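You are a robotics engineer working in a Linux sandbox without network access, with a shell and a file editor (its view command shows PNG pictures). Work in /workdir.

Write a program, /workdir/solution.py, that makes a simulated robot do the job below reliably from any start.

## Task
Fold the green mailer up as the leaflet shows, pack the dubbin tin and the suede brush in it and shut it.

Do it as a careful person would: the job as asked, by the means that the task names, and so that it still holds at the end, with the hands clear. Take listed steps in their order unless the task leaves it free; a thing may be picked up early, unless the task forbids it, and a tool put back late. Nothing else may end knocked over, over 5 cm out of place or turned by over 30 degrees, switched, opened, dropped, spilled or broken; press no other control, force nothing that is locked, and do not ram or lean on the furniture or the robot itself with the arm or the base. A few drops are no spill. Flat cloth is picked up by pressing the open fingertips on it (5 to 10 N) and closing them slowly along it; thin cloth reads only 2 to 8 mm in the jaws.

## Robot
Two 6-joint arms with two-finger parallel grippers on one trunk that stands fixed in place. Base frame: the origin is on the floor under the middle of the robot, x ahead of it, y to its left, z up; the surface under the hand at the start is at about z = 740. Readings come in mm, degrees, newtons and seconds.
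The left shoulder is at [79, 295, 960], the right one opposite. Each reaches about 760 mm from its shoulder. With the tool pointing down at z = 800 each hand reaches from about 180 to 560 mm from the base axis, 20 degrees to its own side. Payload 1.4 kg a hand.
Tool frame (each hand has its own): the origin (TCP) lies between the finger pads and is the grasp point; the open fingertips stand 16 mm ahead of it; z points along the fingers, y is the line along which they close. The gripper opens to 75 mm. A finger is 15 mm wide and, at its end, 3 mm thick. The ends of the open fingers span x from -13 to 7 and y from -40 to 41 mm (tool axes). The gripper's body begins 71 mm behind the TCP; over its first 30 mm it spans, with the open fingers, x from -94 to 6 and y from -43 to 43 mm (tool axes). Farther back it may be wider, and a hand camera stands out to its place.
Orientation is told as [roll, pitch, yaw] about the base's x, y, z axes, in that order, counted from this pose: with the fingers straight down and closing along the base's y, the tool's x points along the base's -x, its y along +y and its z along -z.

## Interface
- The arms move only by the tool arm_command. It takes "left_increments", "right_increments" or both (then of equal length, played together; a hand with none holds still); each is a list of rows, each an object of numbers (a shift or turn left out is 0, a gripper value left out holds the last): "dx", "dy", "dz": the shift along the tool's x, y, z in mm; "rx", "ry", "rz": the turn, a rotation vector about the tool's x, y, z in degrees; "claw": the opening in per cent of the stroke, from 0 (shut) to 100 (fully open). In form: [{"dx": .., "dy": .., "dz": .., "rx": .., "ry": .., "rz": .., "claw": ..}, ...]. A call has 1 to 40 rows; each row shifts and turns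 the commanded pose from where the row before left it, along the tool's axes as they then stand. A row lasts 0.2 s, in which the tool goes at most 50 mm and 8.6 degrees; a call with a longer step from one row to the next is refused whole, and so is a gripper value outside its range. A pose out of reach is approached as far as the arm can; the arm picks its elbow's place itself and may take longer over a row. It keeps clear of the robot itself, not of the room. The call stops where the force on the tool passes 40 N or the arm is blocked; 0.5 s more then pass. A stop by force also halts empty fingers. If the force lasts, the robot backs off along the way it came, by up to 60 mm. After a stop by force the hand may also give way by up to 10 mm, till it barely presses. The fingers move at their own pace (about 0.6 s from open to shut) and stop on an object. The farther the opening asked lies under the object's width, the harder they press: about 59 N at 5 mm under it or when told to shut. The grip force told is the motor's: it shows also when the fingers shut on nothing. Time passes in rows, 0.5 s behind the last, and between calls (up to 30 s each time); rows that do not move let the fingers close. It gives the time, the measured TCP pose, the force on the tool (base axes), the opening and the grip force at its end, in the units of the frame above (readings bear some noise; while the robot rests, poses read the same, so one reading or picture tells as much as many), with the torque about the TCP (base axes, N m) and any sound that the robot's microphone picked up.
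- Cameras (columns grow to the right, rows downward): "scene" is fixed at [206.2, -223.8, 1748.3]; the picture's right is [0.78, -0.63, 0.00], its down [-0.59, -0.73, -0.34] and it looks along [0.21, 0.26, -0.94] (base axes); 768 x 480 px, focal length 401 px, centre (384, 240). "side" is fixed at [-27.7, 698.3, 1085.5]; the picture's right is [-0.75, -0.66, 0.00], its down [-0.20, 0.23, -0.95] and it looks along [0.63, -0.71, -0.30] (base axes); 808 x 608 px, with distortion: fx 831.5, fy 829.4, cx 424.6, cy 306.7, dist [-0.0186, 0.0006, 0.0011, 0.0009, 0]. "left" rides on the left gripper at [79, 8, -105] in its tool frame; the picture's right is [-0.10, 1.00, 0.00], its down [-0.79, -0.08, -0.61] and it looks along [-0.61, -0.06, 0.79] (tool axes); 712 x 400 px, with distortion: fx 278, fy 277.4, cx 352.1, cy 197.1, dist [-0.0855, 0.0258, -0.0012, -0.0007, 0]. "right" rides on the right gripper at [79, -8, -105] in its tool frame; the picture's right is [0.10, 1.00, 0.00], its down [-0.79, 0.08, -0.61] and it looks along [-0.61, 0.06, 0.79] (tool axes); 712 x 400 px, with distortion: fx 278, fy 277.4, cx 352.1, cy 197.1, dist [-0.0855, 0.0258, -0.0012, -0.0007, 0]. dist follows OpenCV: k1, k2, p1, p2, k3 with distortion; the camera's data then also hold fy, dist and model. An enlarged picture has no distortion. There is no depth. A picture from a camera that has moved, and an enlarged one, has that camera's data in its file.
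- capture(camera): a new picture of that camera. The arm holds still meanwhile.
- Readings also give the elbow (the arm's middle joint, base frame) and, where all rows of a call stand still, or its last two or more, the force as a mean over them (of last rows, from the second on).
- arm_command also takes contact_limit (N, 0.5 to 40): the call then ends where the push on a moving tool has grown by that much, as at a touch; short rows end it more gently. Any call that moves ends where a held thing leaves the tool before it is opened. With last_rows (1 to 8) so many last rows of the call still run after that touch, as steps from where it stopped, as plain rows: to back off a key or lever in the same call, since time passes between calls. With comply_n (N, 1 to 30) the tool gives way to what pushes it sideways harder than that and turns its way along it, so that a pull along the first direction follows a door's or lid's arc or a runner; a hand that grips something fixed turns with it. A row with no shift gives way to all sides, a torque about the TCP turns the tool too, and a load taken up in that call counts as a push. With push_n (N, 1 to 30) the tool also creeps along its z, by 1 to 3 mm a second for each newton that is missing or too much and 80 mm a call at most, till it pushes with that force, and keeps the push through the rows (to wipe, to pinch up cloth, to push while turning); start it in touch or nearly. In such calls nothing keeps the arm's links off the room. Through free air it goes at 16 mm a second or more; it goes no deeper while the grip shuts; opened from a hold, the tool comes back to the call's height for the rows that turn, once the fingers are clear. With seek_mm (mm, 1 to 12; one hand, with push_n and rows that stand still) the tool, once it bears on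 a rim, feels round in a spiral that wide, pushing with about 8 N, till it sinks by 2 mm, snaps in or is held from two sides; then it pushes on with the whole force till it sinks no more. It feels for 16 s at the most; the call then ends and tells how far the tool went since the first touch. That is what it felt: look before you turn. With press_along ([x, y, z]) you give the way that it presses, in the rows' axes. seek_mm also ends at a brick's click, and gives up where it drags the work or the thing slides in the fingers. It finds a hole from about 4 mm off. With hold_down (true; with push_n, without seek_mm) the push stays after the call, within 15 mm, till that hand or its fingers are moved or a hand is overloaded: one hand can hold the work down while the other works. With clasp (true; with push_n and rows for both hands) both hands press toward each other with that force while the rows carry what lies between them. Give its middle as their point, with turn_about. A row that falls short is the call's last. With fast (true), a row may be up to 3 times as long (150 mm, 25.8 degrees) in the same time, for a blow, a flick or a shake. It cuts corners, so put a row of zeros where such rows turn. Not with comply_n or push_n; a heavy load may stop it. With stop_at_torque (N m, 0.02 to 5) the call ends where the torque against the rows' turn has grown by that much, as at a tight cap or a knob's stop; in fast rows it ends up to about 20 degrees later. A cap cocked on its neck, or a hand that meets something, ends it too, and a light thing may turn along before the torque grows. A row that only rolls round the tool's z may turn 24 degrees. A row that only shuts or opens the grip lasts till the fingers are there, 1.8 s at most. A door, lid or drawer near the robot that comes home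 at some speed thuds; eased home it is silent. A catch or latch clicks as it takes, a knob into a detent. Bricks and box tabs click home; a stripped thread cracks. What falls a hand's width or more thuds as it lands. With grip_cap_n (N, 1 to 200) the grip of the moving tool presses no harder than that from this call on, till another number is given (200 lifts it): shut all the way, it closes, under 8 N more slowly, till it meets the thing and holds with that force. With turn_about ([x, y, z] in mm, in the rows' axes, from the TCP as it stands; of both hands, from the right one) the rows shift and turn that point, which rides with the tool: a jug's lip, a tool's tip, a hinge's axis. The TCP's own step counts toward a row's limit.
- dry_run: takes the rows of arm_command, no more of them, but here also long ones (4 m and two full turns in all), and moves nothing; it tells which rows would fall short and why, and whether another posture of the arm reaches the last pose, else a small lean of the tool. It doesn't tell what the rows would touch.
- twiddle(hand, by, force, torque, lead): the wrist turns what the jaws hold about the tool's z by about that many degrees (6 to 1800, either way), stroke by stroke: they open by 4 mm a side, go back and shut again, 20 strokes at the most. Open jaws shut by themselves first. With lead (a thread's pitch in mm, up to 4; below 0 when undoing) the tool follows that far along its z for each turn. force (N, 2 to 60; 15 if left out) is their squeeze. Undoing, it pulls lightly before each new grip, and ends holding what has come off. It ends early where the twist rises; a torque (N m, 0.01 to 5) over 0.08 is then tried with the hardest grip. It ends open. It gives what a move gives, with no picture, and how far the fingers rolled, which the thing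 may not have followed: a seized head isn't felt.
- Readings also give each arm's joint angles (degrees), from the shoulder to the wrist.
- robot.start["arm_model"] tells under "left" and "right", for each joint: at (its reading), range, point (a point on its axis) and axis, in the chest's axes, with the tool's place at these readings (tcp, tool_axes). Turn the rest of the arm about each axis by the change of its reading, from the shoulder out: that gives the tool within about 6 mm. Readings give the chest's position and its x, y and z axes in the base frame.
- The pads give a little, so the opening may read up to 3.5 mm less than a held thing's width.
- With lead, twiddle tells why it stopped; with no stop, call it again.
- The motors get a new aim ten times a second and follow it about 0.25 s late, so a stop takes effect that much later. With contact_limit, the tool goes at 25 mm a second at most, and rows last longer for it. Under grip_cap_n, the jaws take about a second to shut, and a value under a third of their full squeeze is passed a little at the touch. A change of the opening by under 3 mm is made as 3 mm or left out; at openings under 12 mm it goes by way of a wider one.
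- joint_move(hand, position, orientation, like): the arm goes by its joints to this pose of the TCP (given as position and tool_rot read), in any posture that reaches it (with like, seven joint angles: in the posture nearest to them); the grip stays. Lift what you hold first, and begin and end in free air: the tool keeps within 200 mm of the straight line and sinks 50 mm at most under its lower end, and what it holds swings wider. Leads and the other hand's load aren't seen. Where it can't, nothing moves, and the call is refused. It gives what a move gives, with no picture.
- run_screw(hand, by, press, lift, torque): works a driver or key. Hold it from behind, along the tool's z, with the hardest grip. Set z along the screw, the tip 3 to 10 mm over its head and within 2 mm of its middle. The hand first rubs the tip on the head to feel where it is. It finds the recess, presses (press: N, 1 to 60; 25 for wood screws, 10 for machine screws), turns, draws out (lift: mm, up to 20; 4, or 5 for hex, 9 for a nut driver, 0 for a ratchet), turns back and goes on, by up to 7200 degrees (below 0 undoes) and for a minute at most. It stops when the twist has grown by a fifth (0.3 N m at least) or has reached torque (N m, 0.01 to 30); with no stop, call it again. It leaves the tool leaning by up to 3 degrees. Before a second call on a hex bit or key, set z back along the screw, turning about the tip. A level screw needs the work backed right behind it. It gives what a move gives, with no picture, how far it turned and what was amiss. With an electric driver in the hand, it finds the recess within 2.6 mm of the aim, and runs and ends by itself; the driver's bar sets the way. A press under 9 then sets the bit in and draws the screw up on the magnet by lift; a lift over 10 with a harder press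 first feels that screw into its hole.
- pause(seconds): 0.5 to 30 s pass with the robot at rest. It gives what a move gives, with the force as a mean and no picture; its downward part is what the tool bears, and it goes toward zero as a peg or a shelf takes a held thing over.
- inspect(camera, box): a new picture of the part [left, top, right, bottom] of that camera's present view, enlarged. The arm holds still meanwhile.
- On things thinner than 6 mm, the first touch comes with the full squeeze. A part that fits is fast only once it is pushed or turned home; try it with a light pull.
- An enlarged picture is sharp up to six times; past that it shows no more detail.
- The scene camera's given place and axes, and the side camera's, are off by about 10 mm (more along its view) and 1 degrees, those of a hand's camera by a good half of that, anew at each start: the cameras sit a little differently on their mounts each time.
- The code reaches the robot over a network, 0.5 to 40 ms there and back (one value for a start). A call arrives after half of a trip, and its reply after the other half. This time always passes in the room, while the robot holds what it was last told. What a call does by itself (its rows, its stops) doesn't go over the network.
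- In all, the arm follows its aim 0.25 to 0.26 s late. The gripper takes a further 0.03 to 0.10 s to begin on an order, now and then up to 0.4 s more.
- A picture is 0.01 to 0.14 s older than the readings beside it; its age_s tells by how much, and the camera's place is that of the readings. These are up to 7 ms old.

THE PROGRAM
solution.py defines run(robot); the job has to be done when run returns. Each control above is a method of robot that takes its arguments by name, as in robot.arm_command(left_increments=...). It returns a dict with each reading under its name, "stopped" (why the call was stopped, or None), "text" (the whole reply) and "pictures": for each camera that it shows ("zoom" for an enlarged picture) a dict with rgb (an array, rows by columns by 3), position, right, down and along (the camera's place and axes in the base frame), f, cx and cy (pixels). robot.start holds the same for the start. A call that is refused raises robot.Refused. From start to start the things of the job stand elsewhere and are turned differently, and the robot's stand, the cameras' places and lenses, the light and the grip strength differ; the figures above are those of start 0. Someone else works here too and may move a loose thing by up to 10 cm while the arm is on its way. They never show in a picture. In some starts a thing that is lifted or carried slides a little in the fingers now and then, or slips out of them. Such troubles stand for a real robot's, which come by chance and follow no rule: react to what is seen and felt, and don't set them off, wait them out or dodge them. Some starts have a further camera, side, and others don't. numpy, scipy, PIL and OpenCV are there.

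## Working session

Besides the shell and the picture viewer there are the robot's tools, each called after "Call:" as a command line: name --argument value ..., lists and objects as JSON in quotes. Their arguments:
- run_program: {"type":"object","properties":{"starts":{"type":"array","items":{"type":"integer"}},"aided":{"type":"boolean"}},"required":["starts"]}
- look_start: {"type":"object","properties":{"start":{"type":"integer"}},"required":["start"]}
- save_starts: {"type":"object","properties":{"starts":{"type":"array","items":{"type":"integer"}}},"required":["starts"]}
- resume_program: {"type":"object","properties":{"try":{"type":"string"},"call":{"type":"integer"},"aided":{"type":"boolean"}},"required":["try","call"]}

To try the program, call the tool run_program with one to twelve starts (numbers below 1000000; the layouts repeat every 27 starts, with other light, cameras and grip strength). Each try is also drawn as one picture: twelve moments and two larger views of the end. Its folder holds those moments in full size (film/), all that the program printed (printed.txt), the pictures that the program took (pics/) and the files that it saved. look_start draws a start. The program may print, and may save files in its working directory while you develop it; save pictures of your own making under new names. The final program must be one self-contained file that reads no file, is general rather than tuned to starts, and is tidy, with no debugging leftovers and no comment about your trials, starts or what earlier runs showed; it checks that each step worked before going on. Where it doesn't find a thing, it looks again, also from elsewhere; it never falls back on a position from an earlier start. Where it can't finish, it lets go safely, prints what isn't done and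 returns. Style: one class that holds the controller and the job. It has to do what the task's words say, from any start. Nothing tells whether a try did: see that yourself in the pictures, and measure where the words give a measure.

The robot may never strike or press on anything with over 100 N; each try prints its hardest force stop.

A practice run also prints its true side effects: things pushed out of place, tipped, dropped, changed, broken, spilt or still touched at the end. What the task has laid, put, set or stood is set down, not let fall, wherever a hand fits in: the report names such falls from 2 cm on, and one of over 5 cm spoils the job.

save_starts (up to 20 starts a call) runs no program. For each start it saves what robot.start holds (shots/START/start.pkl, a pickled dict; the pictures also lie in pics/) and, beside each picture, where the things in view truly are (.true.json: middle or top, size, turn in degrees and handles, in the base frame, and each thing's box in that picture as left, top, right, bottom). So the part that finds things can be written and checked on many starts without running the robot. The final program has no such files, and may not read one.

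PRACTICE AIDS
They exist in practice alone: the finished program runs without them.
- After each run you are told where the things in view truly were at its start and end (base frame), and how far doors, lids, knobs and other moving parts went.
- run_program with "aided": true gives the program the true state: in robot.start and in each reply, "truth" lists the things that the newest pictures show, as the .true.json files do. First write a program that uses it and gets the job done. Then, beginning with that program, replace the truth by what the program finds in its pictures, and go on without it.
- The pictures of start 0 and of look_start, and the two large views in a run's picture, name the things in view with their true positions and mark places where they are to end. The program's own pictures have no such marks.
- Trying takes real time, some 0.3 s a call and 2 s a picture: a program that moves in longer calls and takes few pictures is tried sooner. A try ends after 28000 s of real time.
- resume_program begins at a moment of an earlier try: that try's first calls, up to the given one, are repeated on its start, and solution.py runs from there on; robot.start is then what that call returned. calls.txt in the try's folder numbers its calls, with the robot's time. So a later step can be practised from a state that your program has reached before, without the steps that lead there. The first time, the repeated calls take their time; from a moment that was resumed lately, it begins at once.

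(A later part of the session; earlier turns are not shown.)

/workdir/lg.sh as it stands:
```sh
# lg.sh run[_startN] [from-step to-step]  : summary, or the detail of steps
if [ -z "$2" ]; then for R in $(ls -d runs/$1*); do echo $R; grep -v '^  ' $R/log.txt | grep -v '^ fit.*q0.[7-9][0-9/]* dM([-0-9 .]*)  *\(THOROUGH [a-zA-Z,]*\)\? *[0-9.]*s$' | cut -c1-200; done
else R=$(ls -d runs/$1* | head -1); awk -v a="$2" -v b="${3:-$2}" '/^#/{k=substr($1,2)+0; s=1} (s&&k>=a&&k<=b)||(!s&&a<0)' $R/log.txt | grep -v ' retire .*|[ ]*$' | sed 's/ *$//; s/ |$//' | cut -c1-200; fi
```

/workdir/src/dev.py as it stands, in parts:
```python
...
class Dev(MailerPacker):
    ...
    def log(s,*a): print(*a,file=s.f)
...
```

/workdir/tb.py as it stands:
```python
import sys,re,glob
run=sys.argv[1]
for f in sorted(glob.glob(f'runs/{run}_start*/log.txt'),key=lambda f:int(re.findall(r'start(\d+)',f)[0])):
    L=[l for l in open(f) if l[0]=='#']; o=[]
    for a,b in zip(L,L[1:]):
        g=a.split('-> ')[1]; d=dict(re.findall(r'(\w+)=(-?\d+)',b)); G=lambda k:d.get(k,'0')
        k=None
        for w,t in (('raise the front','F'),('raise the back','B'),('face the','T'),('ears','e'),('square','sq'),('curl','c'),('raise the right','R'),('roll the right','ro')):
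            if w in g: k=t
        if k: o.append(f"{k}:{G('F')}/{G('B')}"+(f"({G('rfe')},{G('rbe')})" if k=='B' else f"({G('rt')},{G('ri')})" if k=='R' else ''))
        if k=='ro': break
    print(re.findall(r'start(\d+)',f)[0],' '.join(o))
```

```bash
cd /workdir && cat src/dev.py | head -120; ls runs/091_start13 | head -80 | tr '\n' ' '
```

```text
import pickle, time, traceback, base64, zlib, sys
np.set_printoptions(precision=1, suppress=True, linewidth=200)
TN={'front':'front wall','back':'back wall','lid':'lid','tuck':'tuck flap'}
for w in ('left','right'): TN.update({f'{w} front ear':f'{w} front ear',f'{w} back ear':f'{w} back ear',f'{w} outer':f'{w} outer wall',f'{w} top':f'{w} wall top',f'{w} inner':f'{w} inner wall',f'{w} wing':f'{w} lid wing'})
SH={n:{'front':'F','back':'B','lid':'lid','tuck':'tk'}.get(n) or ''.join(w[0] for w in n.split()) for n in CREASES}
class Spy:
    def __init__(s,r): s.r=r; s.start=r.start; s.Refused=r.Refused; s.n=0; s.d=None
    def __getattr__(s,k):
        def f(**kw):
            o=getattr(s.r,k)(**kw); s.n+=1; s.d.note(o); return o
        return f
class Dev(MailerPacker):
    def __init__(s,robot):
        s.f=open('log.txt','w',buffering=1); s.T={}; s.shown={}; s.t=0; s.k=0; s.nv=0; s.goal=''
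        spy=Spy(robot); spy.d=s; super().__init__(spy); s.note(robot.start)
    def log(s,*a): print(*a,file=s.f)
    def note(s,r):
        s.t=r.get('t',s.t); s.T.update({t['name']:t for t in r.get('truth',[])})
    def true(s):
        o={SH[k]:round(s.T['green mailer '+n]['now']) for k,n in TN.items() if 'green mailer '+n in s.T}; m=s.T.get('green mailer')
        if m: o['M']='%d,%d,%d'%(*m['centre'][:2],m['yaw'])+(',t%d'%m['tilt'] if m['tilt'] else '')
        return o
    def delta(s):
        now=s.true(); now['in']=s.inside() or 0; o=' '.join(f'{k}={v}' for k,v in now.items() if v!=s.shown.get(k,0)); s.shown=now; return o
    def line(s,side,tag):
        fr=sys._getframe(2); names=[]
        while fr and fr.f_code.co_name not in('attempt','run'): names.append(fr.f_code.co_name); fr=fr.f_back
        names=[n for n in names[::-1][1:] if n not in('move','shift')]
        f=lambda v:' '.join('%.0f'%(x+0) for x in np.round(v)+0.); a=s.tip(side)
        F=s.basis.T@np.array(s.reply[HANDS[side]+'_contact_force']); r=s.reply
        s.log(f"  [{s.t:.0f}] {HANDS[side][0]} {'.'.join(names)[:14]}{tag} ({f(a)}) e({f(s.aim(side)-a)}) F({f(F)}) o{s.opening(side):.0f}{' H%.0f'%np.linalg.norm(r[HANDS[-side]+'_contact_force']) if -side in s.busy else ''} |",s.delta(),(r.get('stopped') or '')[:40],r.get('heard') or '',*['SHORT '+str(r[k])[:90] for k in r if 'out of reach' in k])
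    def send(s,side,rows,**o):
        try: return super().send(side,rows,**o)
        finally: s.line(side,'')
    def wait(s,t):
        super().wait(t)
        if t>.5: s.log(f'  wait {t} |',s.delta())
    def overlay(s,v,tag):
        im=v['colour'].astype(np.uint8).copy(); i,px,w=s.green_edges(v,s.state); ok=s.edge_profiles(v,px,w,np.arange(-1.5,1.6)).max(1,initial=0)>.35
        for q,k in zip(px,ok): cv2.circle(im,tuple(map(int,q*8)),10,(255,255,0) if k else (255,0,0),-1,cv2.LINE_AA,3)
        cv2.putText(im,f'{s.nv} {tag}',(5,20),0,.6,(255,255,255),2); cv2.imwrite(f'o{s.nv}.jpg',im[...,::-1])
    def prepare(s,p,side=0):
        v=super().prepare(p,side); v['raw']=p; return v
    def fit_mailer(s,v,unsure=(),search=None,thorough=False,enough=GOOD_FIT):
        s.nv+=1; before=(s.state.copy(),s.spread.copy()); t=time.process_time(); side=v['side']
        tip0=side and s.tip(side); q=super().fit_mailer(v,unsure,search,thorough,enough)
        raw={k:a for k,a in v['raw'].items() if k!='rgb'}; raw['png']=cv2.imencode('.png',np.ascontiguousarray(v['raw']['rgb']))[1]
        pickle.dump(dict(raw=raw,side=side,reply={k:a for k,a in s.reply.items() if k not in('pictures','truth')},mount=s.mount,before=before,unsure=set(unsure),search=search,T=s.T,after=s.state),open(f'f{s.nv}.pkl','wb'))
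        s.overlay(v,f"{HANDS.get(side,'scene')} {q or 0:.2f} {s.goal}"); T=s.true(); m=s.T.get('green mailer'); e=''
        if m: e='dM(%.0f %.0f %.1f)'%(*(s.state[:2]-m['centre'][:2]),wrap(s.state[2]-m['yaw']))
        bad=' '.join(f'{SH[n]}:{s.state[k]:.0f}/{T[SH[n]]}' for n,k in CREASES.items() if SH[n] in T and n[-3:] not in('top','ner') and abs(s.state[k]-T[SH[n]])>(3 if n in LONG_ARMED else 7))
        for w in('left','right'):
            a=s.state[CREASES[w+' top']]+s.state[CREASES[w+' inner']]; b=T.get(w[0]+'t',0)+T.get(w[0]+'i',0)
            if abs(a-b)>12: bad+=f' {w[0]}sum:{a:.0f}/{b}'
        s.log(f"{'  ' if side else ' '}fit{s.nv} {HANDS.get(side,'scene')} q{q or 0:.2f}/{s.agreement(v,s.state)[1]} {e}",s.state[JOINTS[side]] if side else '',bad and 'OFF '+bad,('THOROUGH '+','.join(SH[n] for n in unsure)) if thorough and unsure else '','%.1fs'%(time.process_time()-t))
        return q
    def find_thing(s,v,name,c,reach,floor=0):
        o=super().find_thing(v,name,c,reach,floor); t=s.T.get({'tin':'dubbin tin','brush':'suede brush'}[name])
        s.log(f"  find {name} {HANDS.get(v['side'],'scene')} c{o[0]:.2f} {o[1]}",*(['true',t['centre'],t['yaw'],t['tilt']] if t else [])); return o
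    def inside(s):
        m=s.T.get('green mailer'); o=''
        for n in ('dubbin tin','suede brush'):
            if m and n in s.T:
                p=spin(-m['yaw'])@(np.array(s.T[n]['centre'])-[*m['centre'][:2],740])
                if abs(p[0])<100 and abs(p[1])<70: o+=' %s(%.0f %.0f %.0f %s)'%(n.split()[1],*p,'%.0f'%wrap(s.T[n]['yaw']-m['yaw']-90,180) if 'brush' in n else '')
        return o
    KEEP=('command','locked','bent','last_bent','gap','brush_seated','mount','busy','holding','clicks','state','spread','unsure','wood','things','contents','tries','edge','end','room','hub','desk','lead','berth','point','goal','k','nv')
    def get_bearings(s):
        if RESUME:
            D=pickle.loads(zlib.decompress(base64.b64decode(RESUME))); p=D.pop('scene'); p['rgb']=np.zeros(p.pop('shape'),np.uint8); s.__dict__.update(D); s.arms=D['arms']; s.room=s.room.astype(np.float32); s.scene=s.prepare(p); s.reply=s.robot.start; [s.lock({'front ear':90,'back ear':90,'outer':90,'top':80,'inner':99},k) or (crease('outer',-k) in s.locked and s.lock({'front':89.5,'back':90.3})) for k in HANDS if 'locked' not in D and s.angle('outer',k)>80]; return
        super().get_bearings(); cv2.imwrite('room.png',np.dstack([np.minimum(s.room*3,255),s.bare*90,s.bare*90])[::-1,::-1].astype(np.uint8))
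        s.log('BEARINGS edge',s.edge,'end',s.end,'hub',s.hub,'desk',s.desk,'berth',s.berth,'mount',*s.mount.values(),'err',s.state[19:31])
    def next_step(s):
        D={k:getattr(s,k) for k in s.KEEP if hasattr(s,k)}; D['arms']=s.arms; D['room']=np.minimum(s.room,255).astype(np.uint8); p=s.scene['raw']; D['scene']={**{k:a for k,a in p.items() if k!='rgb'},'shape':p['rgb'].shape}
        pickle.dump((s.t,D),open(f's{s.k}.pkl','wb'))
        st=super().next_step(); s.log(f"#{s.k} t{s.t:.1f} [{' '.join(f'{k}={v}' for k,v in s.true().items() if v not in (0,1,-1))}]{s.inside()} ->",st and st[0]); s.k+=1
        if st and STOP and any(w in st[0] for w in STOP.split('|')) or s.k>LAST: raise SystemExit
        return st
def run(robot):
    if RESUME: robot.start.setdefault('arm_model',None); robot.start.setdefault('chest position',[0,0,960])
    d=Dev(robot); t=time.time(); import builtins
    globals()['print']=lambda *a,file=None:builtins.print(*([] if file else ['!!']),*a,file=d.f)
    try: d.run()
    except SystemExit: pass
    except Exception: d.log('!! EXC',traceback.format_exc()[-900:])
    d.log('END t%.0f calls %d wall %.0f'%(d.t,d.robot.n,time.time()-t))
calls.txt f1.pkl f10.pkl f11.pkl f12.pkl f13.pkl f14.pkl f15.pkl f16.pkl f17.pkl f18.pkl f19.pkl f2.pkl f20.pkl f21.pkl f22.pkl f23.pkl f24.pkl f25.pkl f26.pkl f27.pkl f28.pkl f29.pkl f3.pkl f30.pkl f31.pkl f32.pkl f33.pkl f34.pkl f35.pkl f36.pkl f37.pkl f38.pkl f39.pkl f4.pkl f40.pkl f41.pkl f42.pkl f43.pkl f44.pkl f45.pkl f46.pkl f47.pkl f48.pkl f49.pkl f5.pkl f50.pkl f51.pkl f52.pkl f53.pkl f54.pkl f55.pkl f56.pkl f57.pkl f58.pkl f59.pkl f6.pkl f60.pkl f61.pkl f7.pkl f8.pkl f9.pkl film film.png log.txt o1.jpg o10.jpg o11.jpg o12.jpg o13.jpg o14.jpg o15.jpg o16.jpg o17.jpg o18.jpg o19.jpg o2.jpg o20.jpg o21.jpg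 o22.jpg 
```

```bash
cd /workdir && sed -n '/def seat_tabs/,/def flap/p' src_089/g_fold.py; cat > rw.py <<'E'
import sys,glob,re
for run in sys.argv[1:]:
  for d in sorted(glob.glob(f'runs/{run}_start*')):
    L=open(d+'/log.txt').read().split('\n'); st={}
    i=0; cur=None
    for l in L:
        if l.startswith('#'):
            if cur: print(cur)
            cur=None
            st.update({k:v for k,v in re.findall(r'(\w+)=(-?\d+)\b',l.split('->')[0])})
            m=re.search(r'roll the (\w+) wall',l)
            if m:
                c=m.group(1)[0]; g=lambda:f"{st.get(c+'t',0)}/{st.get(c+'i',0)}"
                cur=f"{d[5:]} {l.split()[0]} {c} F{st.get('F')} B{st.get('B')} o{st.get(c+'o')} {g()} :"; n=0
        elif '|' in l:
            st.update({k:v for k,v in re.findall(r'(\w+)=(-?\d+)\b',l.split('|')[1])})
            if cur and l.strip().startswith('['):
                if 'seat_tabs' not in l and re.search(r' o[789] ',l) : cur+=f' shut {g()}'
                if 'seat_tabs.grip' in l: n+=1
                if 'click' in l: cur+=f" CLICK{l.count('click')}@{n}{'g' if 'grip' in l else 'j' if 'jaws' in l else ''} {g()}"
E
python3 rw.py 089 091
```

```text
    def seat_tabs(self, side):
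        """Draw the tabs into their slots in a light pinch and press them home.  Tells whether the wall stands."""
        x = self.tip(side)[0]
        for pinch, push in ((8, 6), (15, 16)):
            self.jaws(side, 16)
            self.move(side, (x, -7, 26), step=5)
            self.grip(side, pinch)
            self.shift(side, -UP * 15, step=2, contact_limit=30)
            self.jaws(side, 22)
            self.move(side, (x, -7, 70), step=10)
            if self.clicks[side] > 1:
                break
            self.jaws(side, 0)
            self.fly(side, (x - 0.5, -7, 64))
            met = self.move(side, (x - 0.5, -7, 40), step=3, contact_limit=push)
            self.move(side, (x, -7, 70), step=10)
            if self.clicks[side] > 1 or not met:
                return met or self.clicks[side] > 1
        return True

    def flap(self, side):
089_start0 #16 r F87 B84 o51 52/14 : shut 70/110 CLICK2@1 81/98
089_start0 #19 l F88 B88 o49 53/10 : shut 74/106 CLICK2@1g 81/100
089_start11 #16 r F88 B81 o51 45/11 : shut 70/110 CLICK2@1 80/101
089_start11 #19 l F88 B88 o50 57/9 : shut 70/110 CLICK2@1 80/100
089_start11 #21 r F89 B89 o90 79/100 : shut 79/102
089_start11 #22 r F90 B89 o89 86/93 : shut 86/94
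089_start22 #19 r F87 B83 o50 50/14 : shut 69/111 shut 69/112
089_start22 #20 r F86 B86 o52 52/64 : shut 68/112 CLICK2@1 80/100
089_start22 #23 l F88 B88 o50 50/18 : shut 70/110
089_start22 #24 l F88 B88 o56 48/64 : shut 73/108 CLICK2@1 80/100
089_start24 #20 r F88 B86 o51 52/8 : shut 71/109 CLICK2@1 80/100
089_start24 #23 l F88 B88 o52 53/12 : shut 74/106 CLICK2@1g 80/100
089_start25 #17 r F88 B86 o52 52/10 : shut 72/109 CLICK2@1 80/100
089_start25 #20 l F88 B88 o50 53/14 : shut 70/110 CLICK2@1 80/100
089_start26 #16 r F85 B85 o49 54/10 : shut 71/109 CLICK2@1 80/100
089_start26 #19 l F88 B88 o49 54/14 : shut 74/106 CLICK2@1g 81/100
089_start5 #17 r F88 B86 o51 44/22 : shut 69/111 shut 69/111 CLICK2@2 81/100
089_start5 #20 l F88 B88 o50 56/13 : shut 73/107 CLICK2@1g 81/100
089_start7 #17 r F88 B84 o51 50/15 : shut 71/109 CLICK2@1 80/100
089_start7 #20 l F88 B88 o51 42/23 : shut 74/107 CLICK2@1 80/100
089_start9 #16 r F87 B85 o50 54/9 : shut 70/110 CLICK2@1 80/100
089_start9 #19 l F88 B88 o49 53/7 : shut 74/107 CLICK2@1 80/100
091_start0 #14 r F86 B82 o51 48/14 : shut 70/110
091_start0 #16 r F86 B90 o90 77/102 : shut 77/104 CLICK2@1 80/100
091_start0 #19 l F88 B89 o50 53/9 : shut 72/108 CLICK2@1 80/100
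091_start1 #12 r F88 B86 o50 51/14 : shut 73/108 shut 72/108 CLICK2@1 80/100
091_start1 #15 l F88 B88 o51 53/9 : shut 73/107 CLICK2@1 80/100
091_start10 #17 r F87 B81 o51 45/13 : shut 69/111
091_start10 #18 r F86 B84 o52 49/66 : shut 71/109 CLICK2@3 80/101
091_start10 #21 l F88 B88 o51 51/14 : shut 72/108 CLICK2@1 80/100
091_start12 #16 r F85 B86 o51 47/12 : shut 70/110 CLICK2@2 80/100
091_start12 #19 l F88 B88 o51 51/15 : shut 70/110 CLICK2@1 81/100
091_start13 #14 r F86 B77 o51 36/28 : shut 58/121
091_start13 #16 r F85 B86 o52 36/71 : shut 59/121
091_start13 #17 r F85 B85 o52 36/72 : shut 57/122
091_start13 #18 r F85 B85 o52 36/72 : shut 58/122
091_start13 #19 r F86 B85 o52 36/72 : shut 57/122
091_start15 #16 r F88 B86 o51 53/14 : shut 70/110 CLICK2@2 80/101
091_start15 #20 l F88 B88 o51 43/23 : shut 73/107 shut 73/107 CLICK2@1 80/100
091_start16 #17 r F88 B86 o51 47/14 : shut 71/109 shut 71/110 CLICK2@1 81/100
091_start16 #20 l F88 B88 o50 57/11 : shut 73/107 CLICK2@1g 80/100
091_start20 #19 r F87 B84 o51 43/22 : shut 71/109
091_start20 #21 r F86 B87 o51 48/66 : shut 70/110 CLICK2@1 80/100
091_start20 #24 l F88 B88 o50 44/21 : shut 73/107 CLICK2@1 80/100
091_start21 #15 r F87 B81 o51 45/14 : shut 69/111
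091_start21 #16 r F86 B83 o52 48/66 : shut 69/112
091_start21 #17 r F86 B83 o90 76/103 : shut 76/104 CLICK2@3 80/100
091_start21 #20 l F88 B88 o50 50/15 : shut 73/108 CLICK2@1 80/101
091_start23 #21 r F88 B87 o51 50/14 : shut 70/110 CLICK2@1 80/101
091_start23 #25 l F88 B88 o51 52/10 : shut 69/111 CLICK2@1 80/100
091_start25 #16 r F88 B86 o50 50/11 : shut 72/108 CLICK2@1 81/100
091_start25 #19 l F88 B88 o50 56/13 : shut 74/107 CLICK2@1g 80/100
091_start8 #16 r F88 B84 o51 53/14 : shut 69/111 CLICK2@2 80/100
091_start8 #19 l F88 B88 o52 50/10 : shut 74/107 CLICK2@1 80/101
```

```bash
cd /workdir && sh lg.sh 091_start13 12 13 | grep -v 'retire\|hold_base\|clear_hands' | cut -c1-180 | head -70; echo; sh lg.sh 091_start25 15 15 | grep -v 'retire\|hold_base\|clear_hands' | cut -c1-180 | head -40
```

```text
#12 t618.9 [F=77 B=76 lid=2 lfe=94 lbe=85 rfe=88 rbe=88 rt=8 ri=11 M=456,52,-89] -> square the walls for the right side
  fit38 left q0.93/137 dM(-8 2 0.5) [ 0.9  1.4 -1.2  4.2  0.7  1.3]   0.1s
  [642] r fly (171 -74 109) e(-1 4 1) F(1 0 0) o0 H21
  [644] r fly (171 -73 109) e(-1 3 1) F(1 0 1) o0 H21
  fit39 right q0.86/223 dM(-8 3 0.8) [ 0.1  1.5 -1.1  2.6 -0.6 -0.7]   0.4s
  [648] r fly (68 76 26) e(0 9 2) F(2 -2 0) o0 H21 | rw=-1 M=457,53,-88
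  [649] r fly (68 77 26) e(0 8 2) F(2 -2 0) o0 H21
  [651] r fly (68 88 27) e(0 -3 1) F(2 -6 -1) o0 H20 | B=74 M=458,53,-87
  [653] r  (70 62 25) e(-2 -9 3) F(2 6 -2) o0 H21 | B=92
  [658] r  (70 82 27) e(-2 -6 1) F(2 -6 -1) o0 H20 | B=76 lid=-2
  [661] r  (146 -97 92) e(4 2 -2) F(1 1 -1) o0 H22 | B=75
  [664] r fly (53 -79 28) e(2 -6 2) F(0 -1 1) o0 H21
  [665] r fly (53 -79 28) e(2 -6 2) F(0 0 1) o0 H21
  [666] r fly (55 -85 28) e(0 0 2) F(0 1 -3) o0 H21
  [669] r  (54 -54 32) e(1 2 -2) F(1 -4 1) o0 H21 | F=93
  [672] r  (56 -79 29) e(-1 3 1) F(0 1 -1) o0 H21 | F=86
  [674] r  (183 -18 134) e(-3 -2 -4) F(1 -1 1) o0 H21
  [677] l free_base.lift (-49 -5 111) e(0 -2 2) F(1 -1 0) o0 H1 | M=456,54,-87
  [678] l free_base (-193 -34 164) e(3 -6 -4) F(1 1 1) o0 H2
 fit40 scene q0.98/346 dM(-7 2 0.3)  OFF lid:1/-2  1.8s
#13 t685.4 [F=86 B=75 lid=-2 lfe=94 lbe=85 rfe=88 rbe=88 rt=8 ri=11 M=456,54,-87] -> raise the right wall
  fit41 left q0.96/136 dM(-7 1 0.2) [ 1.   1.4 -1.3  4.4  0.6  1.3]   0.1s
  [704] r fly (211 -9 58) e(-1 -1 2) F(0 0 1) o0 H21
  fit42 right q0.90/86 dM(-10 1 0.2) [ 0.1  1.  -0.4  1.9 -0.7  0. ]   0.1s
  [707] r touch.fly (205 -13 10) e(-1 3 2) F(1 -1 2) o0 H21
  [708] r touch (204 -12 2) e(0 0 0) F(2 0 1) o0 H20 |  stopped in row 5 (right hand): the force
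  [713] r  (86 -6 71) e(4 -4 -1) F(1 -1 -1) o0 H21 | rfe=89 ro=87 rt=13 ri=13
  [714] r steer (87 -10 70) e(2 -3 0) F(1 1 -1) o0 H22
  [714] r steer (82 -11 69) e(-1 -2 -1) F(2 -2 2) o0 H21 | rfe=90 rbe=91 ro=90
  [715] r steer (80 -11 68) e(-2 -2 -1) F(3 -3 4) o0 H19 | rt=16 ri=16
  [716] r steer (74 -11 64) e(-2 -1 -1) F(5 -3 5) o0 H20 | rfe=94 rbe=93 ro=91 rt=34 ri=23
  [717] r steer (70 -11 58) e(-2 0 -1) F(5 -3 7) o0 H20 | B=76 rfe=100 rbe=99 rt=62
  [717] r steer (64 -8 55) e(1 -2 -6) F(3 -3 7) o0 H20 | rbe=101 rt=69 ri=27
  [718] r steer (63 -7 54) e(5 -5 -8) F(3 -1 8) o0 H21 | rbe=102 ri=28
  [719] r steer (61 -3 52) e(11 -11 -13) F(1 0 6) o0 H21 | B=77 rbe=101 rt=67 ri=35
  [720] r steer (63 -3 50) e(15 -16 -15) F(-3 2 5) o0 H21 | B=76 rfe=94 rbe=98 rt=63 ri=50
  wait 6 | B=77 rfe=89 rbe=94 ro=89 rt=65 ri=52
  [730] r  (128 -5 100) e(2 -5 0) F(-1 3 -1) o0 H21 | rfe=88 rbe=86 ro=51 rt=36 ri=28
  [731] r  (191 -12 141) e(-1 -8 -1) F(-1 3 0) o0 H22
  [733] l free_base.lift (-56 -25 92) e(8 17 20) F(1 0 -2) o0 H3 | lid=-1 M=454,56,-87
  [735] l free_base (-195 -38 161) e(5 -2 -1) F(0 0 -2) o0 H2
 fit43 scene q0.95/350 dM(-8 2 0.4)    2.8s

#15 t693.1 [F=88 B=87 lid=2 lfe=90 lbe=85 rfe=93 rbe=86 ro=50 rt=47 ri=11 M=446,-17,-90] -> raise the right wall
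  fit44 left q0.92/146 dM(4 7 0.5) [ 0.7  1.  -1.2  1.7  1.9  5.6]   0.1s
  [713] r fly (213 -10 60) e(-3 0 0) F(0 0 2) o0 H21
  fit45 right q0.79/46 dM(4 9 0.4) [ 0.9 -1.1  2.7 -5.8 -0.5  2.7]   0.3s
  [716] r touch.fly (204 -11 13) e(0 1 -1) F(1 0 2) o0 H21
  [718] r touch (204 -12 0) e(0 0 0) F(2 2 -1) o0 H22 |  stopped in row 7 (right hand): the force
  [722] r  (86 -4 68) e(4 -6 0) F(0 1 0) o0 H21 | B=86 rbe=87 ro=74 rt=52
  [723] r steer (87 -9 70) e(2 -7 1) F(-2 2 0) o0 H21 | ro=70 rt=56 ri=12
  [724] r steer (80 -13 69) e(1 -5 1) F(1 -1 2) o0 H21 | ro=73 rt=58 ri=13
  [724] r steer (80 -12 68) e(0 -3 2) F(2 -2 0) o0 H21 | rt=60
  [725] r steer (74 -12 64) e(0 -2 1) F(2 -1 2) o0 H20 | rbe=88 ro=76 rt=64 ri=14
  [726] r steer (69 -12 58) e(0 -1 2) F(2 -3 2) o0 H22 | ro=78 rt=74 ri=16
  [727] r steer (68 -12 51) e(0 0 2) F(0 -2 2) o0 H21 | rt=84 ri=18
  [728] r steer (68 -11 46) e(0 0 1) F(2 -4 4) o0 H20 | rt=88 ri=24
  wait 6 | ro=79
  [737] r  (129 -4 97) e(1 -6 3) F(-1 2 -1) o0 H21 | rbe=86 ro=50 rt=50 ri=12
  [738] r  (189 -13 138) e(1 -7 2) F(0 0 -1) o0 H21
  [741] l free_base.lift (-58 -22 91) e(11 15 22) F(0 0 -2) o0 H2 | ri=11 M=443,-14,-90
  [742] l free_base (-191 -39 163) e(1 -1 -3) F(0 1 0) o0 H1
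 fit46 scene q0.96/326 dM(4 7 1.0)    2.5s
  find tin scene c1.57 [627. 287.   0.] true [628.0, 278.0, 750.0] -144.0 0
  find brush scene c1.62 [ 541. -388.  164.] true [531.0, -398.0, 752.0] 165.0 0
```

```bash
cd /workdir && python3 tb.py 091 | cut -c1-260; for s in 1 8 10 12 15 16 21 23 20 0 25; do echo "== $s: $(grep '^#\|^!!' runs/091_start$s/log.txt | sed 's/.*-> //' | sed 's/ the / /;s/ the / /' | tr '\n' ';' | cut -c1-900)"; done
```

```text
0 F:86/30 B:84/83(-11,0) T:84/84 e:77/72 e:76/72 c:76/72 sq:87/83 R:86/82(48,14) ro:86/84
1 F:88/31 B:84/87(-16,-10) T:84/87 e:80/73 e:77/76 c:77/76 sq:89/87 R:88/86(51,14) ro:88/88
8 F:88/24 B:85/65(-15,0) B:84/86(-14,-7) T:84/86 e:77/76 e:78/75 c:78/75 sq:88/86 R:88/84(53,14) ro:88/88
10 F:87/32 B:82/74(-12,0) B:81/88(-12,-12) T:81/88 e:77/78 e:76/77 c:76/77 sq:87/77 R:87/81(45,13) ro:86/84
12 F:86/35 B:80/86(-11,-7) T:80/86 e:78/70 e:76/77 c:76/77 sq:86/86 R:85/86(47,12) ro:88/88
13 F:86/24 B:84/68(-10,0) B:82/85(-10,-6) T:82/86 e:78/74 e:77/76 c:77/76 sq:86/75 R:86/77(36,28) ro:85/81
15 F:88/28 B:84/68(-16,0) B:82/87(-16,-10) T:82/87 e:79/78 e:78/78 c:78/78 sq:88/87 R:88/86(53,14) ro:88/88
16 F:87/35 B:84/86(-13,-8) T:84/87 e:80/78 e:78/77 c:78/77 sq:88/87 R:88/86(47,14) ro:88/88
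20 F:87/36 B:84/87(-12,-10) T:84/87 e:77/77 e:78/77 c:78/77 sq:87/86 R:87/84(43,22) ro:86/84
21 F:87/29 B:85/86(-12,-9) T:85/87 e:75/76 e:77/77 c:77/77 sq:87/84 R:87/82(41,14) R:87/81(45,14) ro:86/83
23 F:87/32 B:81/73(-13,0) B:81/87(-13,-12) T:81/88 e:81/88 e:81/88 e:79/76 e:78/78 c:78/78 c:78/78 sq:88/88 R:88/87(50,14) ro:88/88
25 F:88/32 B:80/87(-14,-11) T:80/88 e:78/78 e:78/77 c:78/77 sq:88/88 R:88/87(47,11) R:88/86(50,11) ro:88/88
== 1: set brush aside;slide blank between hands;lift tuck flap;break walls' creases;raise front wall;raise back wall;turn box to face robot;fold right ears in;fold left ears in;curl right flap;square walls for right side;raise right wall;roll right wall in;curl left flap;raise left wall;roll left wall in;pack brush;pack tin;fold right wing;fold left wing;turn box sideways;push brush back;!! push brush back: brush cannot be made out;push brush back;!! push brush back: brush cannot be made out;push brush back;!! push brush back: brush cannot be made out;bend tuck flap;close lid;press lid home;press lid home;None;!! The mailer is folded, packed and shut.;
== 8: set tin aside;set brush aside;turn blank by up to 30 degrees;slide blank between hands;lift tuck flap;break walls' creases;raise front wall;raise back wall;slide blank back between hands;raise back wall;turn box to face robot;fold right ears in;fold left ears in;curl right flap;square walls for right side;raise right wall;roll right wall in;curl left flap;raise left wall;roll left wall in;pack brush;pack tin;fold right wing;fold left wing;turn box sideways;push brush back;bend tuck flap;close lid;press lid home;None;!! The mailer is folded, packed and shut.;
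== 10: set tin aside;set brush aside;turn blank by up to 60 degrees;turn blank by up to 30 degrees;slide blank between hands;lift tuck flap;break walls' creases;raise front wall;raise back wall;raise back wall;slide blank back between hands;turn box to face robot;fold right ears in;fold left ears in;curl right flap;square walls for right side;raise right wall;roll right wall in;roll right wall in;curl left flap;raise left wall;roll left wall in;pack brush;pack tin;fold right wing;fold right wing;!! fold right wing: mailer is not as it was;fold right wing;fold left wing;turn box sideways;push brush back;!! push brush back: brush cannot be made out;push brush back;!! push brush back: brush cannot be made out;push brush back;!! push brush back: brush cannot be made out;bend tuck flap;!! bend tuck flap: mailer is not as it was;bend tuck flap;bend tuck flap;!! bend tuck flap: right hand does not hol
== 12: set tin aside;set brush aside;!! set brush aside: brush is not where it was;set brush aside;!! set brush aside: brush is not where it was;set brush aside;turn blank by up to 30 degrees;slide blank between hands;lift tuck flap;break walls' creases;raise front wall;raise back wall;turn box to face robot;fold right ears in;fold left ears in;curl right flap;square walls for right side;raise right wall;roll right wall in;curl left flap;raise left wall;roll left wall in;pack brush;!! pack brush: brush is not where it was;pack brush;!! pack brush: brush is not where it was;pack brush;pack tin;fold right wing;fold left wing;turn box sideways;push brush back;bend tuck flap;close lid;close lid;press lid home;None;!! The mailer is folded, packed and shut.;
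== 15: set brush aside;turn blank by up to 60 degrees;turn blank by up to 60 degrees;slide blank between hands;lift tuck flap;break walls' creases;raise front wall;raise back wall;slide blank back between hands;raise back wall;turn box to face robot;fold right ears in;fold left ears in;curl right flap;square walls for right side;raise right wall;roll right wall in;curl left flap;raise left wall;raise left wall;roll left wall in;pack brush;pack tin;!! pack tin: left hand was stopped;pack tin;!! pack tin: tin is not where it was;pack tin;!! pack tin: left hand was stopped;pack tin;fold right wing;fold left wing;turn box sideways;push brush back;bend tuck flap;close lid;press lid home;None;!! The mailer is folded, packed and shut.;
== 16: set tin aside;set brush aside;!! set brush aside: brush is not where it was;set brush aside;!! set brush aside: brush is not where it was;set brush aside;turn blank by up to 60 degrees;turn blank by up to 30 degrees;slide blank between hands;lift tuck flap;break walls' creases;raise front wall;raise back wall;turn box to face robot;fold right ears in;fold left ears in;curl right flap;square walls for right side;raise right wall;roll right wall in;curl left flap;raise left wall;roll left wall in;pack brush;pack tin;fold right wing;fold left wing;turn box sideways;push brush back;bend tuck flap;close lid;close lid;press lid home;None;!! The mailer is folded, packed and shut.;
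== 21: set tin aside;set brush aside;turn blank by up to 60 degrees;slide blank between hands;lift tuck flap;break walls' creases;raise front wall;raise back wall;turn box to face robot;fold right ears in;fold left ears in;curl right flap;square walls for right side;raise right wall;raise right wall;roll right wall in;roll right wall in;roll right wall in;curl left flap;raise left wall;roll left wall in;pack brush;pack tin;!! pack tin: tin is not where it was;pack tin;fold right wing;fold left wing;turn box sideways;push brush back;bend tuck flap;bend tuck flap;close lid;press lid home;None;!! The mailer is folded, packed and shut.;
== 23: set tin aside;set brush aside;turn blank by up to 90 degrees;set tin aside;turn blank by up to 30 degrees;slide blank between hands;lift tuck flap;break walls' creases;raise front wall;raise back wall;slide blank back between hands;raise back wall;turn box to face robot;fold right ears in;!! fold right ears in: mailer is not as it was;fold right ears in;!! fold right ears in: mailer is not as it was;fold right ears in;fold left ears in;curl right flap;curl right flap;square walls for right side;raise right wall;roll right wall in;curl left flap;raise left wall;raise left wall;roll left wall in;pack brush;pack tin;fold right wing;fold left wing;turn box sideways;push brush back;bend tuck flap;close lid;press lid home;None;!! The mailer is folded, packed and shut.;
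== 20: set tin aside;set brush aside;slide blank to where it can be turned;set brush aside;turn blank by up to 90 degrees;slide blank to where it can be turned;turn blank by up to 30 degrees;slide blank between hands;lift tuck flap;lift tuck flap;break walls' creases;raise front wall;raise back wall;turn box to face robot;fold right ears in;fold left ears in;curl right flap;square walls for right side;raise right wall;roll right wall in;square walls for right side;roll right wall in;curl left flap;raise left wall;roll left wall in;pack brush;!! pack brush: right hand was stopped;pack brush;pack tin;!! pack tin: left hand was stopped;pack tin;fold right wing;fold left wing;turn box sideways;push brush back;!! push brush back: brush cannot be made out;push brush back;!! push brush back: brush cannot be made out;push brush back;!! push brush back: brush cannot be made out;bend tuck flap;close lid;
== 0: set brush aside;turn blank by up to 90 degrees;turn blank by up to 30 degrees;slide blank between hands;lift tuck flap;break walls' creases;raise front wall;raise back wall;turn box to face robot;fold right ears in;fold left ears in;curl right flap;square walls for right side;raise right wall;roll right wall in;square walls for right side;roll right wall in;curl left flap;raise left wall;roll left wall in;pack brush;pack tin;fold right wing;fold left wing;turn box sideways;push brush back;!! push brush back: brush cannot be made out;push brush back;!! push brush back: brush cannot be made out;push brush back;!! push brush back: brush cannot be made out;bend tuck flap;close lid;press lid home;None;!! The mailer is folded, packed and shut.;
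== 25: set brush aside;turn blank by up to 60 degrees;slide blank between hands;turn blank by up to 30 degrees;slide blank between hands;lift tuck flap;break walls' creases;raise front wall;raise back wall;turn box to face robot;fold right ears in;fold left ears in;curl right flap;square walls for right side;raise right wall;raise right wall;roll right wall in;curl left flap;raise left wall;roll left wall in;pack brush;pack tin;!! pack tin: left hand was stopped;pack tin;!! pack tin: left hand was stopped;pack tin;fold right wing;fold left wing;turn box sideways;push brush back;bend tuck flap;close lid;close lid;press lid home;None;!! The mailer is folded, packed and shut.;
```

```bash
cd /workdir && grep -n '^#' runs/091_start10/log.txt | tail -19 | cut -c1-250; grep '^!!' runs/091_start10/log.txt | tail -5
```

```text
640:#24 t1220.8 [F=89 B=89 lfe=90 lbe=90 lo=90 lt=80 li=99 rfe=90 rbe=90 ro=90 rt=79 ri=100 M=443,-22,-90] tin(-24 16 13 ) brush(33 4 15 -1) -> fold the right wing
686:#25 t1294.8 [F=90 B=90 lid=3 tk=-2 lfe=90 lbe=90 lo=90 lt=80 li=99 rfe=90 rbe=90 ro=90 rt=79 ri=100 M=444,-19,-88] tin(-26 14 13 ) brush(33 -0 15 -1) -> fold the right wing
694:#26 t1309.1 [F=90 B=90 lid=3 tk=-2 lfe=90 lbe=90 lo=90 lt=80 li=99 rfe=90 rbe=90 ro=90 rt=79 ri=100 M=444,-19,-88] tin(-26 14 13 ) brush(33 -0 15 -1) -> fold the right wing
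739:#27 t1382.3 [F=90 B=90 lid=3 lfe=90 lbe=90 lo=90 lt=80 li=99 rfe=90 rbe=90 ro=90 rt=79 ri=100 M=449,-16,-87] tin(-26 10 13 ) brush(32 -4 15 -2) -> fold the left wing
783:#28 t1457.1 [F=90 B=90 lid=3 lfe=90 lbe=90 lo=90 lt=80 li=99 lw=102 rfe=90 rbe=90 ro=90 rt=79 ri=100 M=457,-17,-87] tin(-27 8 13 ) brush(29 2 15 -2) -> turn the box sideways
799:#29 t1485.8 [F=90 B=91 lid=3 lfe=90 lbe=90 lo=90 lt=80 li=99 lw=102 rfe=90 rbe=90 ro=90 rt=79 ri=100 M=438,-4,-1] tin(-35 -5 13 ) brush(21 -4 15 -4) -> push the brush back
810:#30 t1503.4 [F=90 B=91 lid=3 lfe=90 lbe=90 lo=90 lt=80 li=99 lw=102 rfe=90 rbe=90 ro=90 rt=79 ri=100 M=438,-4,-1] tin(-35 -5 13 ) brush(21 -4 15 -4) -> push the brush back
821:#31 t1518.8 [F=90 B=91 lid=3 lfe=90 lbe=90 lo=90 lt=80 li=99 lw=102 rfe=90 rbe=90 ro=90 rt=79 ri=100 M=438,-4,-1] tin(-35 -5 13 ) brush(21 -4 15 -4) -> push the brush back
830:#32 t1532.1 [F=90 B=91 lid=3 lfe=90 lbe=90 lo=90 lt=80 li=99 lw=102 rfe=90 rbe=90 ro=90 rt=79 ri=100 M=438,-4,-1] tin(-35 -5 13 ) brush(21 -4 15 -4) -> bend the tuck flap
849:#33 t1562.3 [F=90 B=91 lid=3 lfe=90 lbe=90 lo=90 lt=80 li=99 lw=102 rfe=90 rbe=90 ro=90 rt=79 ri=100 M=438,-4,-1] tin(-35 -5 13 ) brush(21 -4 15 -4) -> bend the tuck flap
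880:#34 t1613.9 [F=90 B=90 tk=53 lfe=90 lbe=90 lo=90 lt=80 li=99 lw=102 rfe=90 rbe=90 ro=90 rt=79 ri=100 M=439,-3,-2] tin(-35 -4 13 ) brush(21 -3 15 -3) -> bend the tuck flap
907:#35 t1660.4 [F=90 B=90 lid=3 tk=53 lfe=90 lbe=90 lo=90 lt=80 li=99 lw=102 rfe=90 rbe=90 ro=90 rt=79 ri=100 M=439,-3,-1] tin(-35 -4 13 ) brush(21 -4 15 -4) -> bend the tuck flap
931:#36 t1700.4 [F=90 B=90 lid=3 tk=53 lfe=90 lbe=90 lo=90 lt=80 li=99 lw=102 rfe=90 rbe=90 ro=90 rt=79 ri=100 M=440,-2,-2] tin(-36 -5 13 ) brush(21 -4 15 -3) -> close the lid
971:#37 t1767.9 [F=90 B=91 lid=78 tk=99 lfe=90 lbe=90 lo=90 lt=80 li=98 lw=102 rfe=89 rbe=90 ro=89 rt=86 ri=93 rw=-27 M=443,-5,0] tin(-36 -5 13 ) brush(21 -3 15 -3) -> press the lid home
1005:#38 t1844.0 [F=89 B=90 lid=79 tk=97 lfe=90 lbe=90 lo=90 lt=80 li=98 lw=102 rfe=89 rbe=90 ro=89 rt=86 ri=93 rw=-27 M=443,-5,0] tin(-36 -5 13 ) brush(21 -2 15 -3) -> press the lid home
1036:#39 t1917.9 [F=89 B=91 lid=89 tk=90 lfe=90 lbe=90 lo=90 lt=80 li=98 lw=102 rfe=89 rbe=90 ro=89 rt=87 ri=93 rw=-36 M=443,-5,0] tin(-36 -5 13 ) brush(21 0 15 -2) -> press the lid home
1055:#40 t1961.9 [F=89 B=91 lid=89 tk=90 lfe=90 lbe=90 lo=90 lt=80 li=98 lw=102 rfe=89 rbe=90 ro=89 rt=87 ri=93 rw=-36 M=443,-5,0] tin(-36 -5 13 ) brush(21 0 15 -2) -> press the lid home
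1070:#41 t1996.2 [F=89 B=91 lid=89 tk=90 lfe=90 lbe=90 lo=90 lt=80 li=98 lw=102 rfe=89 rbe=90 ro=89 rt=87 ri=93 rw=-36 M=443,-5,0] tin(-36 -5 13 ) brush(21 0 15 -2) -> press the lid home
1087:#42 t2033.5 [F=89 B=91 lid=89 tk=90 lfe=90 lbe=90 lo=90 lt=80 li=98 lw=102 rfe=89 rbe=90 ro=89 rt=87 ri=93 rw=-36 M=443,-5,0] tin(-36 -5 13 ) brush(21 0 15 -2) -> press the lid home
!! push the brush back: the brush cannot be made out
!! bend the tuck flap: the mailer is not as it was
!! bend the tuck flap: the right hand does not hold what it should
!! bend the tuck flap: the right hand does not hold what it should
!! Not done: could not press the lid home (5 tries were not enough); the steps after that are left undone.
```

```bash
cd /workdir && for s in 1 0 20 8; do grep -A12 'push the brush back$' runs/091_start$s/log.txt | grep '^#\|find\|fit.*right' | cut -c1-230 | head -6 | sed 's/\[F=.*M=/M=/'; done; sed -n '/def find_thing/,/def note_bench/p' src/d_vision.py
```

```text
#21 t1146.1 M=429,1,-1] tin(-33 3 13 ) brush(21 -4 15 -2) -> push the brush back
  fit66 right q0.67/136 dM(2 -1 -0.1) [-0.9  0.3 -0.   0.2  1.  -2.8]   0.3s
  find brush right c0.80 [453.5   8.6  88. ] true [450.0, -3.0, 755.0] -93.0 0
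#22 t1158.5 M=429,1,-1] tin(-33 3 13 ) brush(21 -4 15 -2) -> push the brush back
  fit68 right q0.64/138 dM(2 -1 -0.3) [-1.   0.5 -0.2  0.3  1.3 -2.8]   0.4s
  find brush right c0.79 [453.2   8.8  88. ] true [450.0, -3.0, 755.0] -93.0 0
#25 t1291.2 M=430,7,0] tin(-37 17 13 ) brush(19 -2 15 -9) -> push the brush back
  fit78 right q0.66/115 dM(2 -2 -0.6) [-1.9  0.5 -0.3  1.3  1.2  1.3]   0.4s
  find brush right c0.87 [453.2  23.7  83. ] true [449.0, 5.0, 755.0] 81.0 0
#26 t1304.2 M=430,7,0] tin(-37 17 13 ) brush(19 -2 15 -9) -> push the brush back
  fit80 right q0.64/122 dM(2 -2 -0.7) [-1.9  0.7 -0.5  1.4  1.4  1.2]   0.3s
  find brush right c0.82 [453.5  26.6  84. ] true [449.0, 5.0, 755.0] 81.0 0
#32 t1463.5 M=422,7,-1] tin(-31 16 13 ) brush(26 -2 15 -2) -> push the brush back
  fit85 right q0.60/115 dM(10 -3 -0.3) [-1.2  0.4  0.2 -2.   0.6  2.9]   0.3s
  find brush right c0.76 [458.1  24.2  90. ] true [448.0, 5.0, 755.0] 87.0 0
#33 t1476.2 M=422,7,-1] tin(-31 16 13 ) brush(26 -2 15 -2) -> push the brush back
  fit87 right q0.62/120 dM(10 -4 -0.4) [-1.2  0.6 -0.2 -1.6  0.7  2.8]   0.4s
  find brush right c0.74 [458.   25.4  90. ] true [448.0, 5.0, 755.0] 87.0 0
#25 t1200.4 M=434,12,0] tin(-27 15 13 ) brush(29 2 15 0) -> push the brush back
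  fit69 right q0.77/111 dM(-3 -6 -0.7) [-1.9  1.4 -1.9  5.1 -0.9  1.2]   0.3s
  find brush right c1.07 [461.2  33.   90. ] true [463.0, 14.0, 755.0] 90.0 0
    def find_thing(self, view, name, centre, reach, floor=0):
        """Contrast and pose of the best match for the tin or the brush within reach of centre."""
        image = self.colour_of(view, name)
        if name == "tin":
            return self.find_shape(view, image, *THINGS[name], [0], centre, reach, floor)
        return max((self.find_shape(view, image, *shape, range(0, 180, 9), centre, reach, floor)
                    for shape in (THINGS[name], TIPPED_BRUSH)), key=lambda match: match[0])

    def find_shape(self, view, image, outline, heights, yaws, centre, reach, floor):
        """Contrast and pose of the best match for an upright prism, first on a coarse grid and then on a fine one."""
        height = floor + np.mean(heights)
        for cell in (3.0, 1.0):
            low = np.array(centre[:2]) - reach - 100
            grid = self.top_view(view, image, low, low + 2 * (reach + 100), cell, height)
            matches = []
            for yaw in yaws:
                solid = np.array([(*corner, floor + z) for corner in outline for z in heights]) @ spin(yaw).T
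                mask = self.shadow(view, [solid + (*centre[:2], BENCH)], centre[:2], cell, height)
                contrast, place = self.best_match(grid, mask, round(7 / cell))
                matches.append((contrast, *(low + place * cell), yaw))
            contrast, *centre = max(matches)
            yaws, reach = centre[2] + np.arange(-8, 9, 2) if len(yaws) > 1 else yaws, 15
        return contrast, np.array(centre)

    def note_bench(self, view):
```

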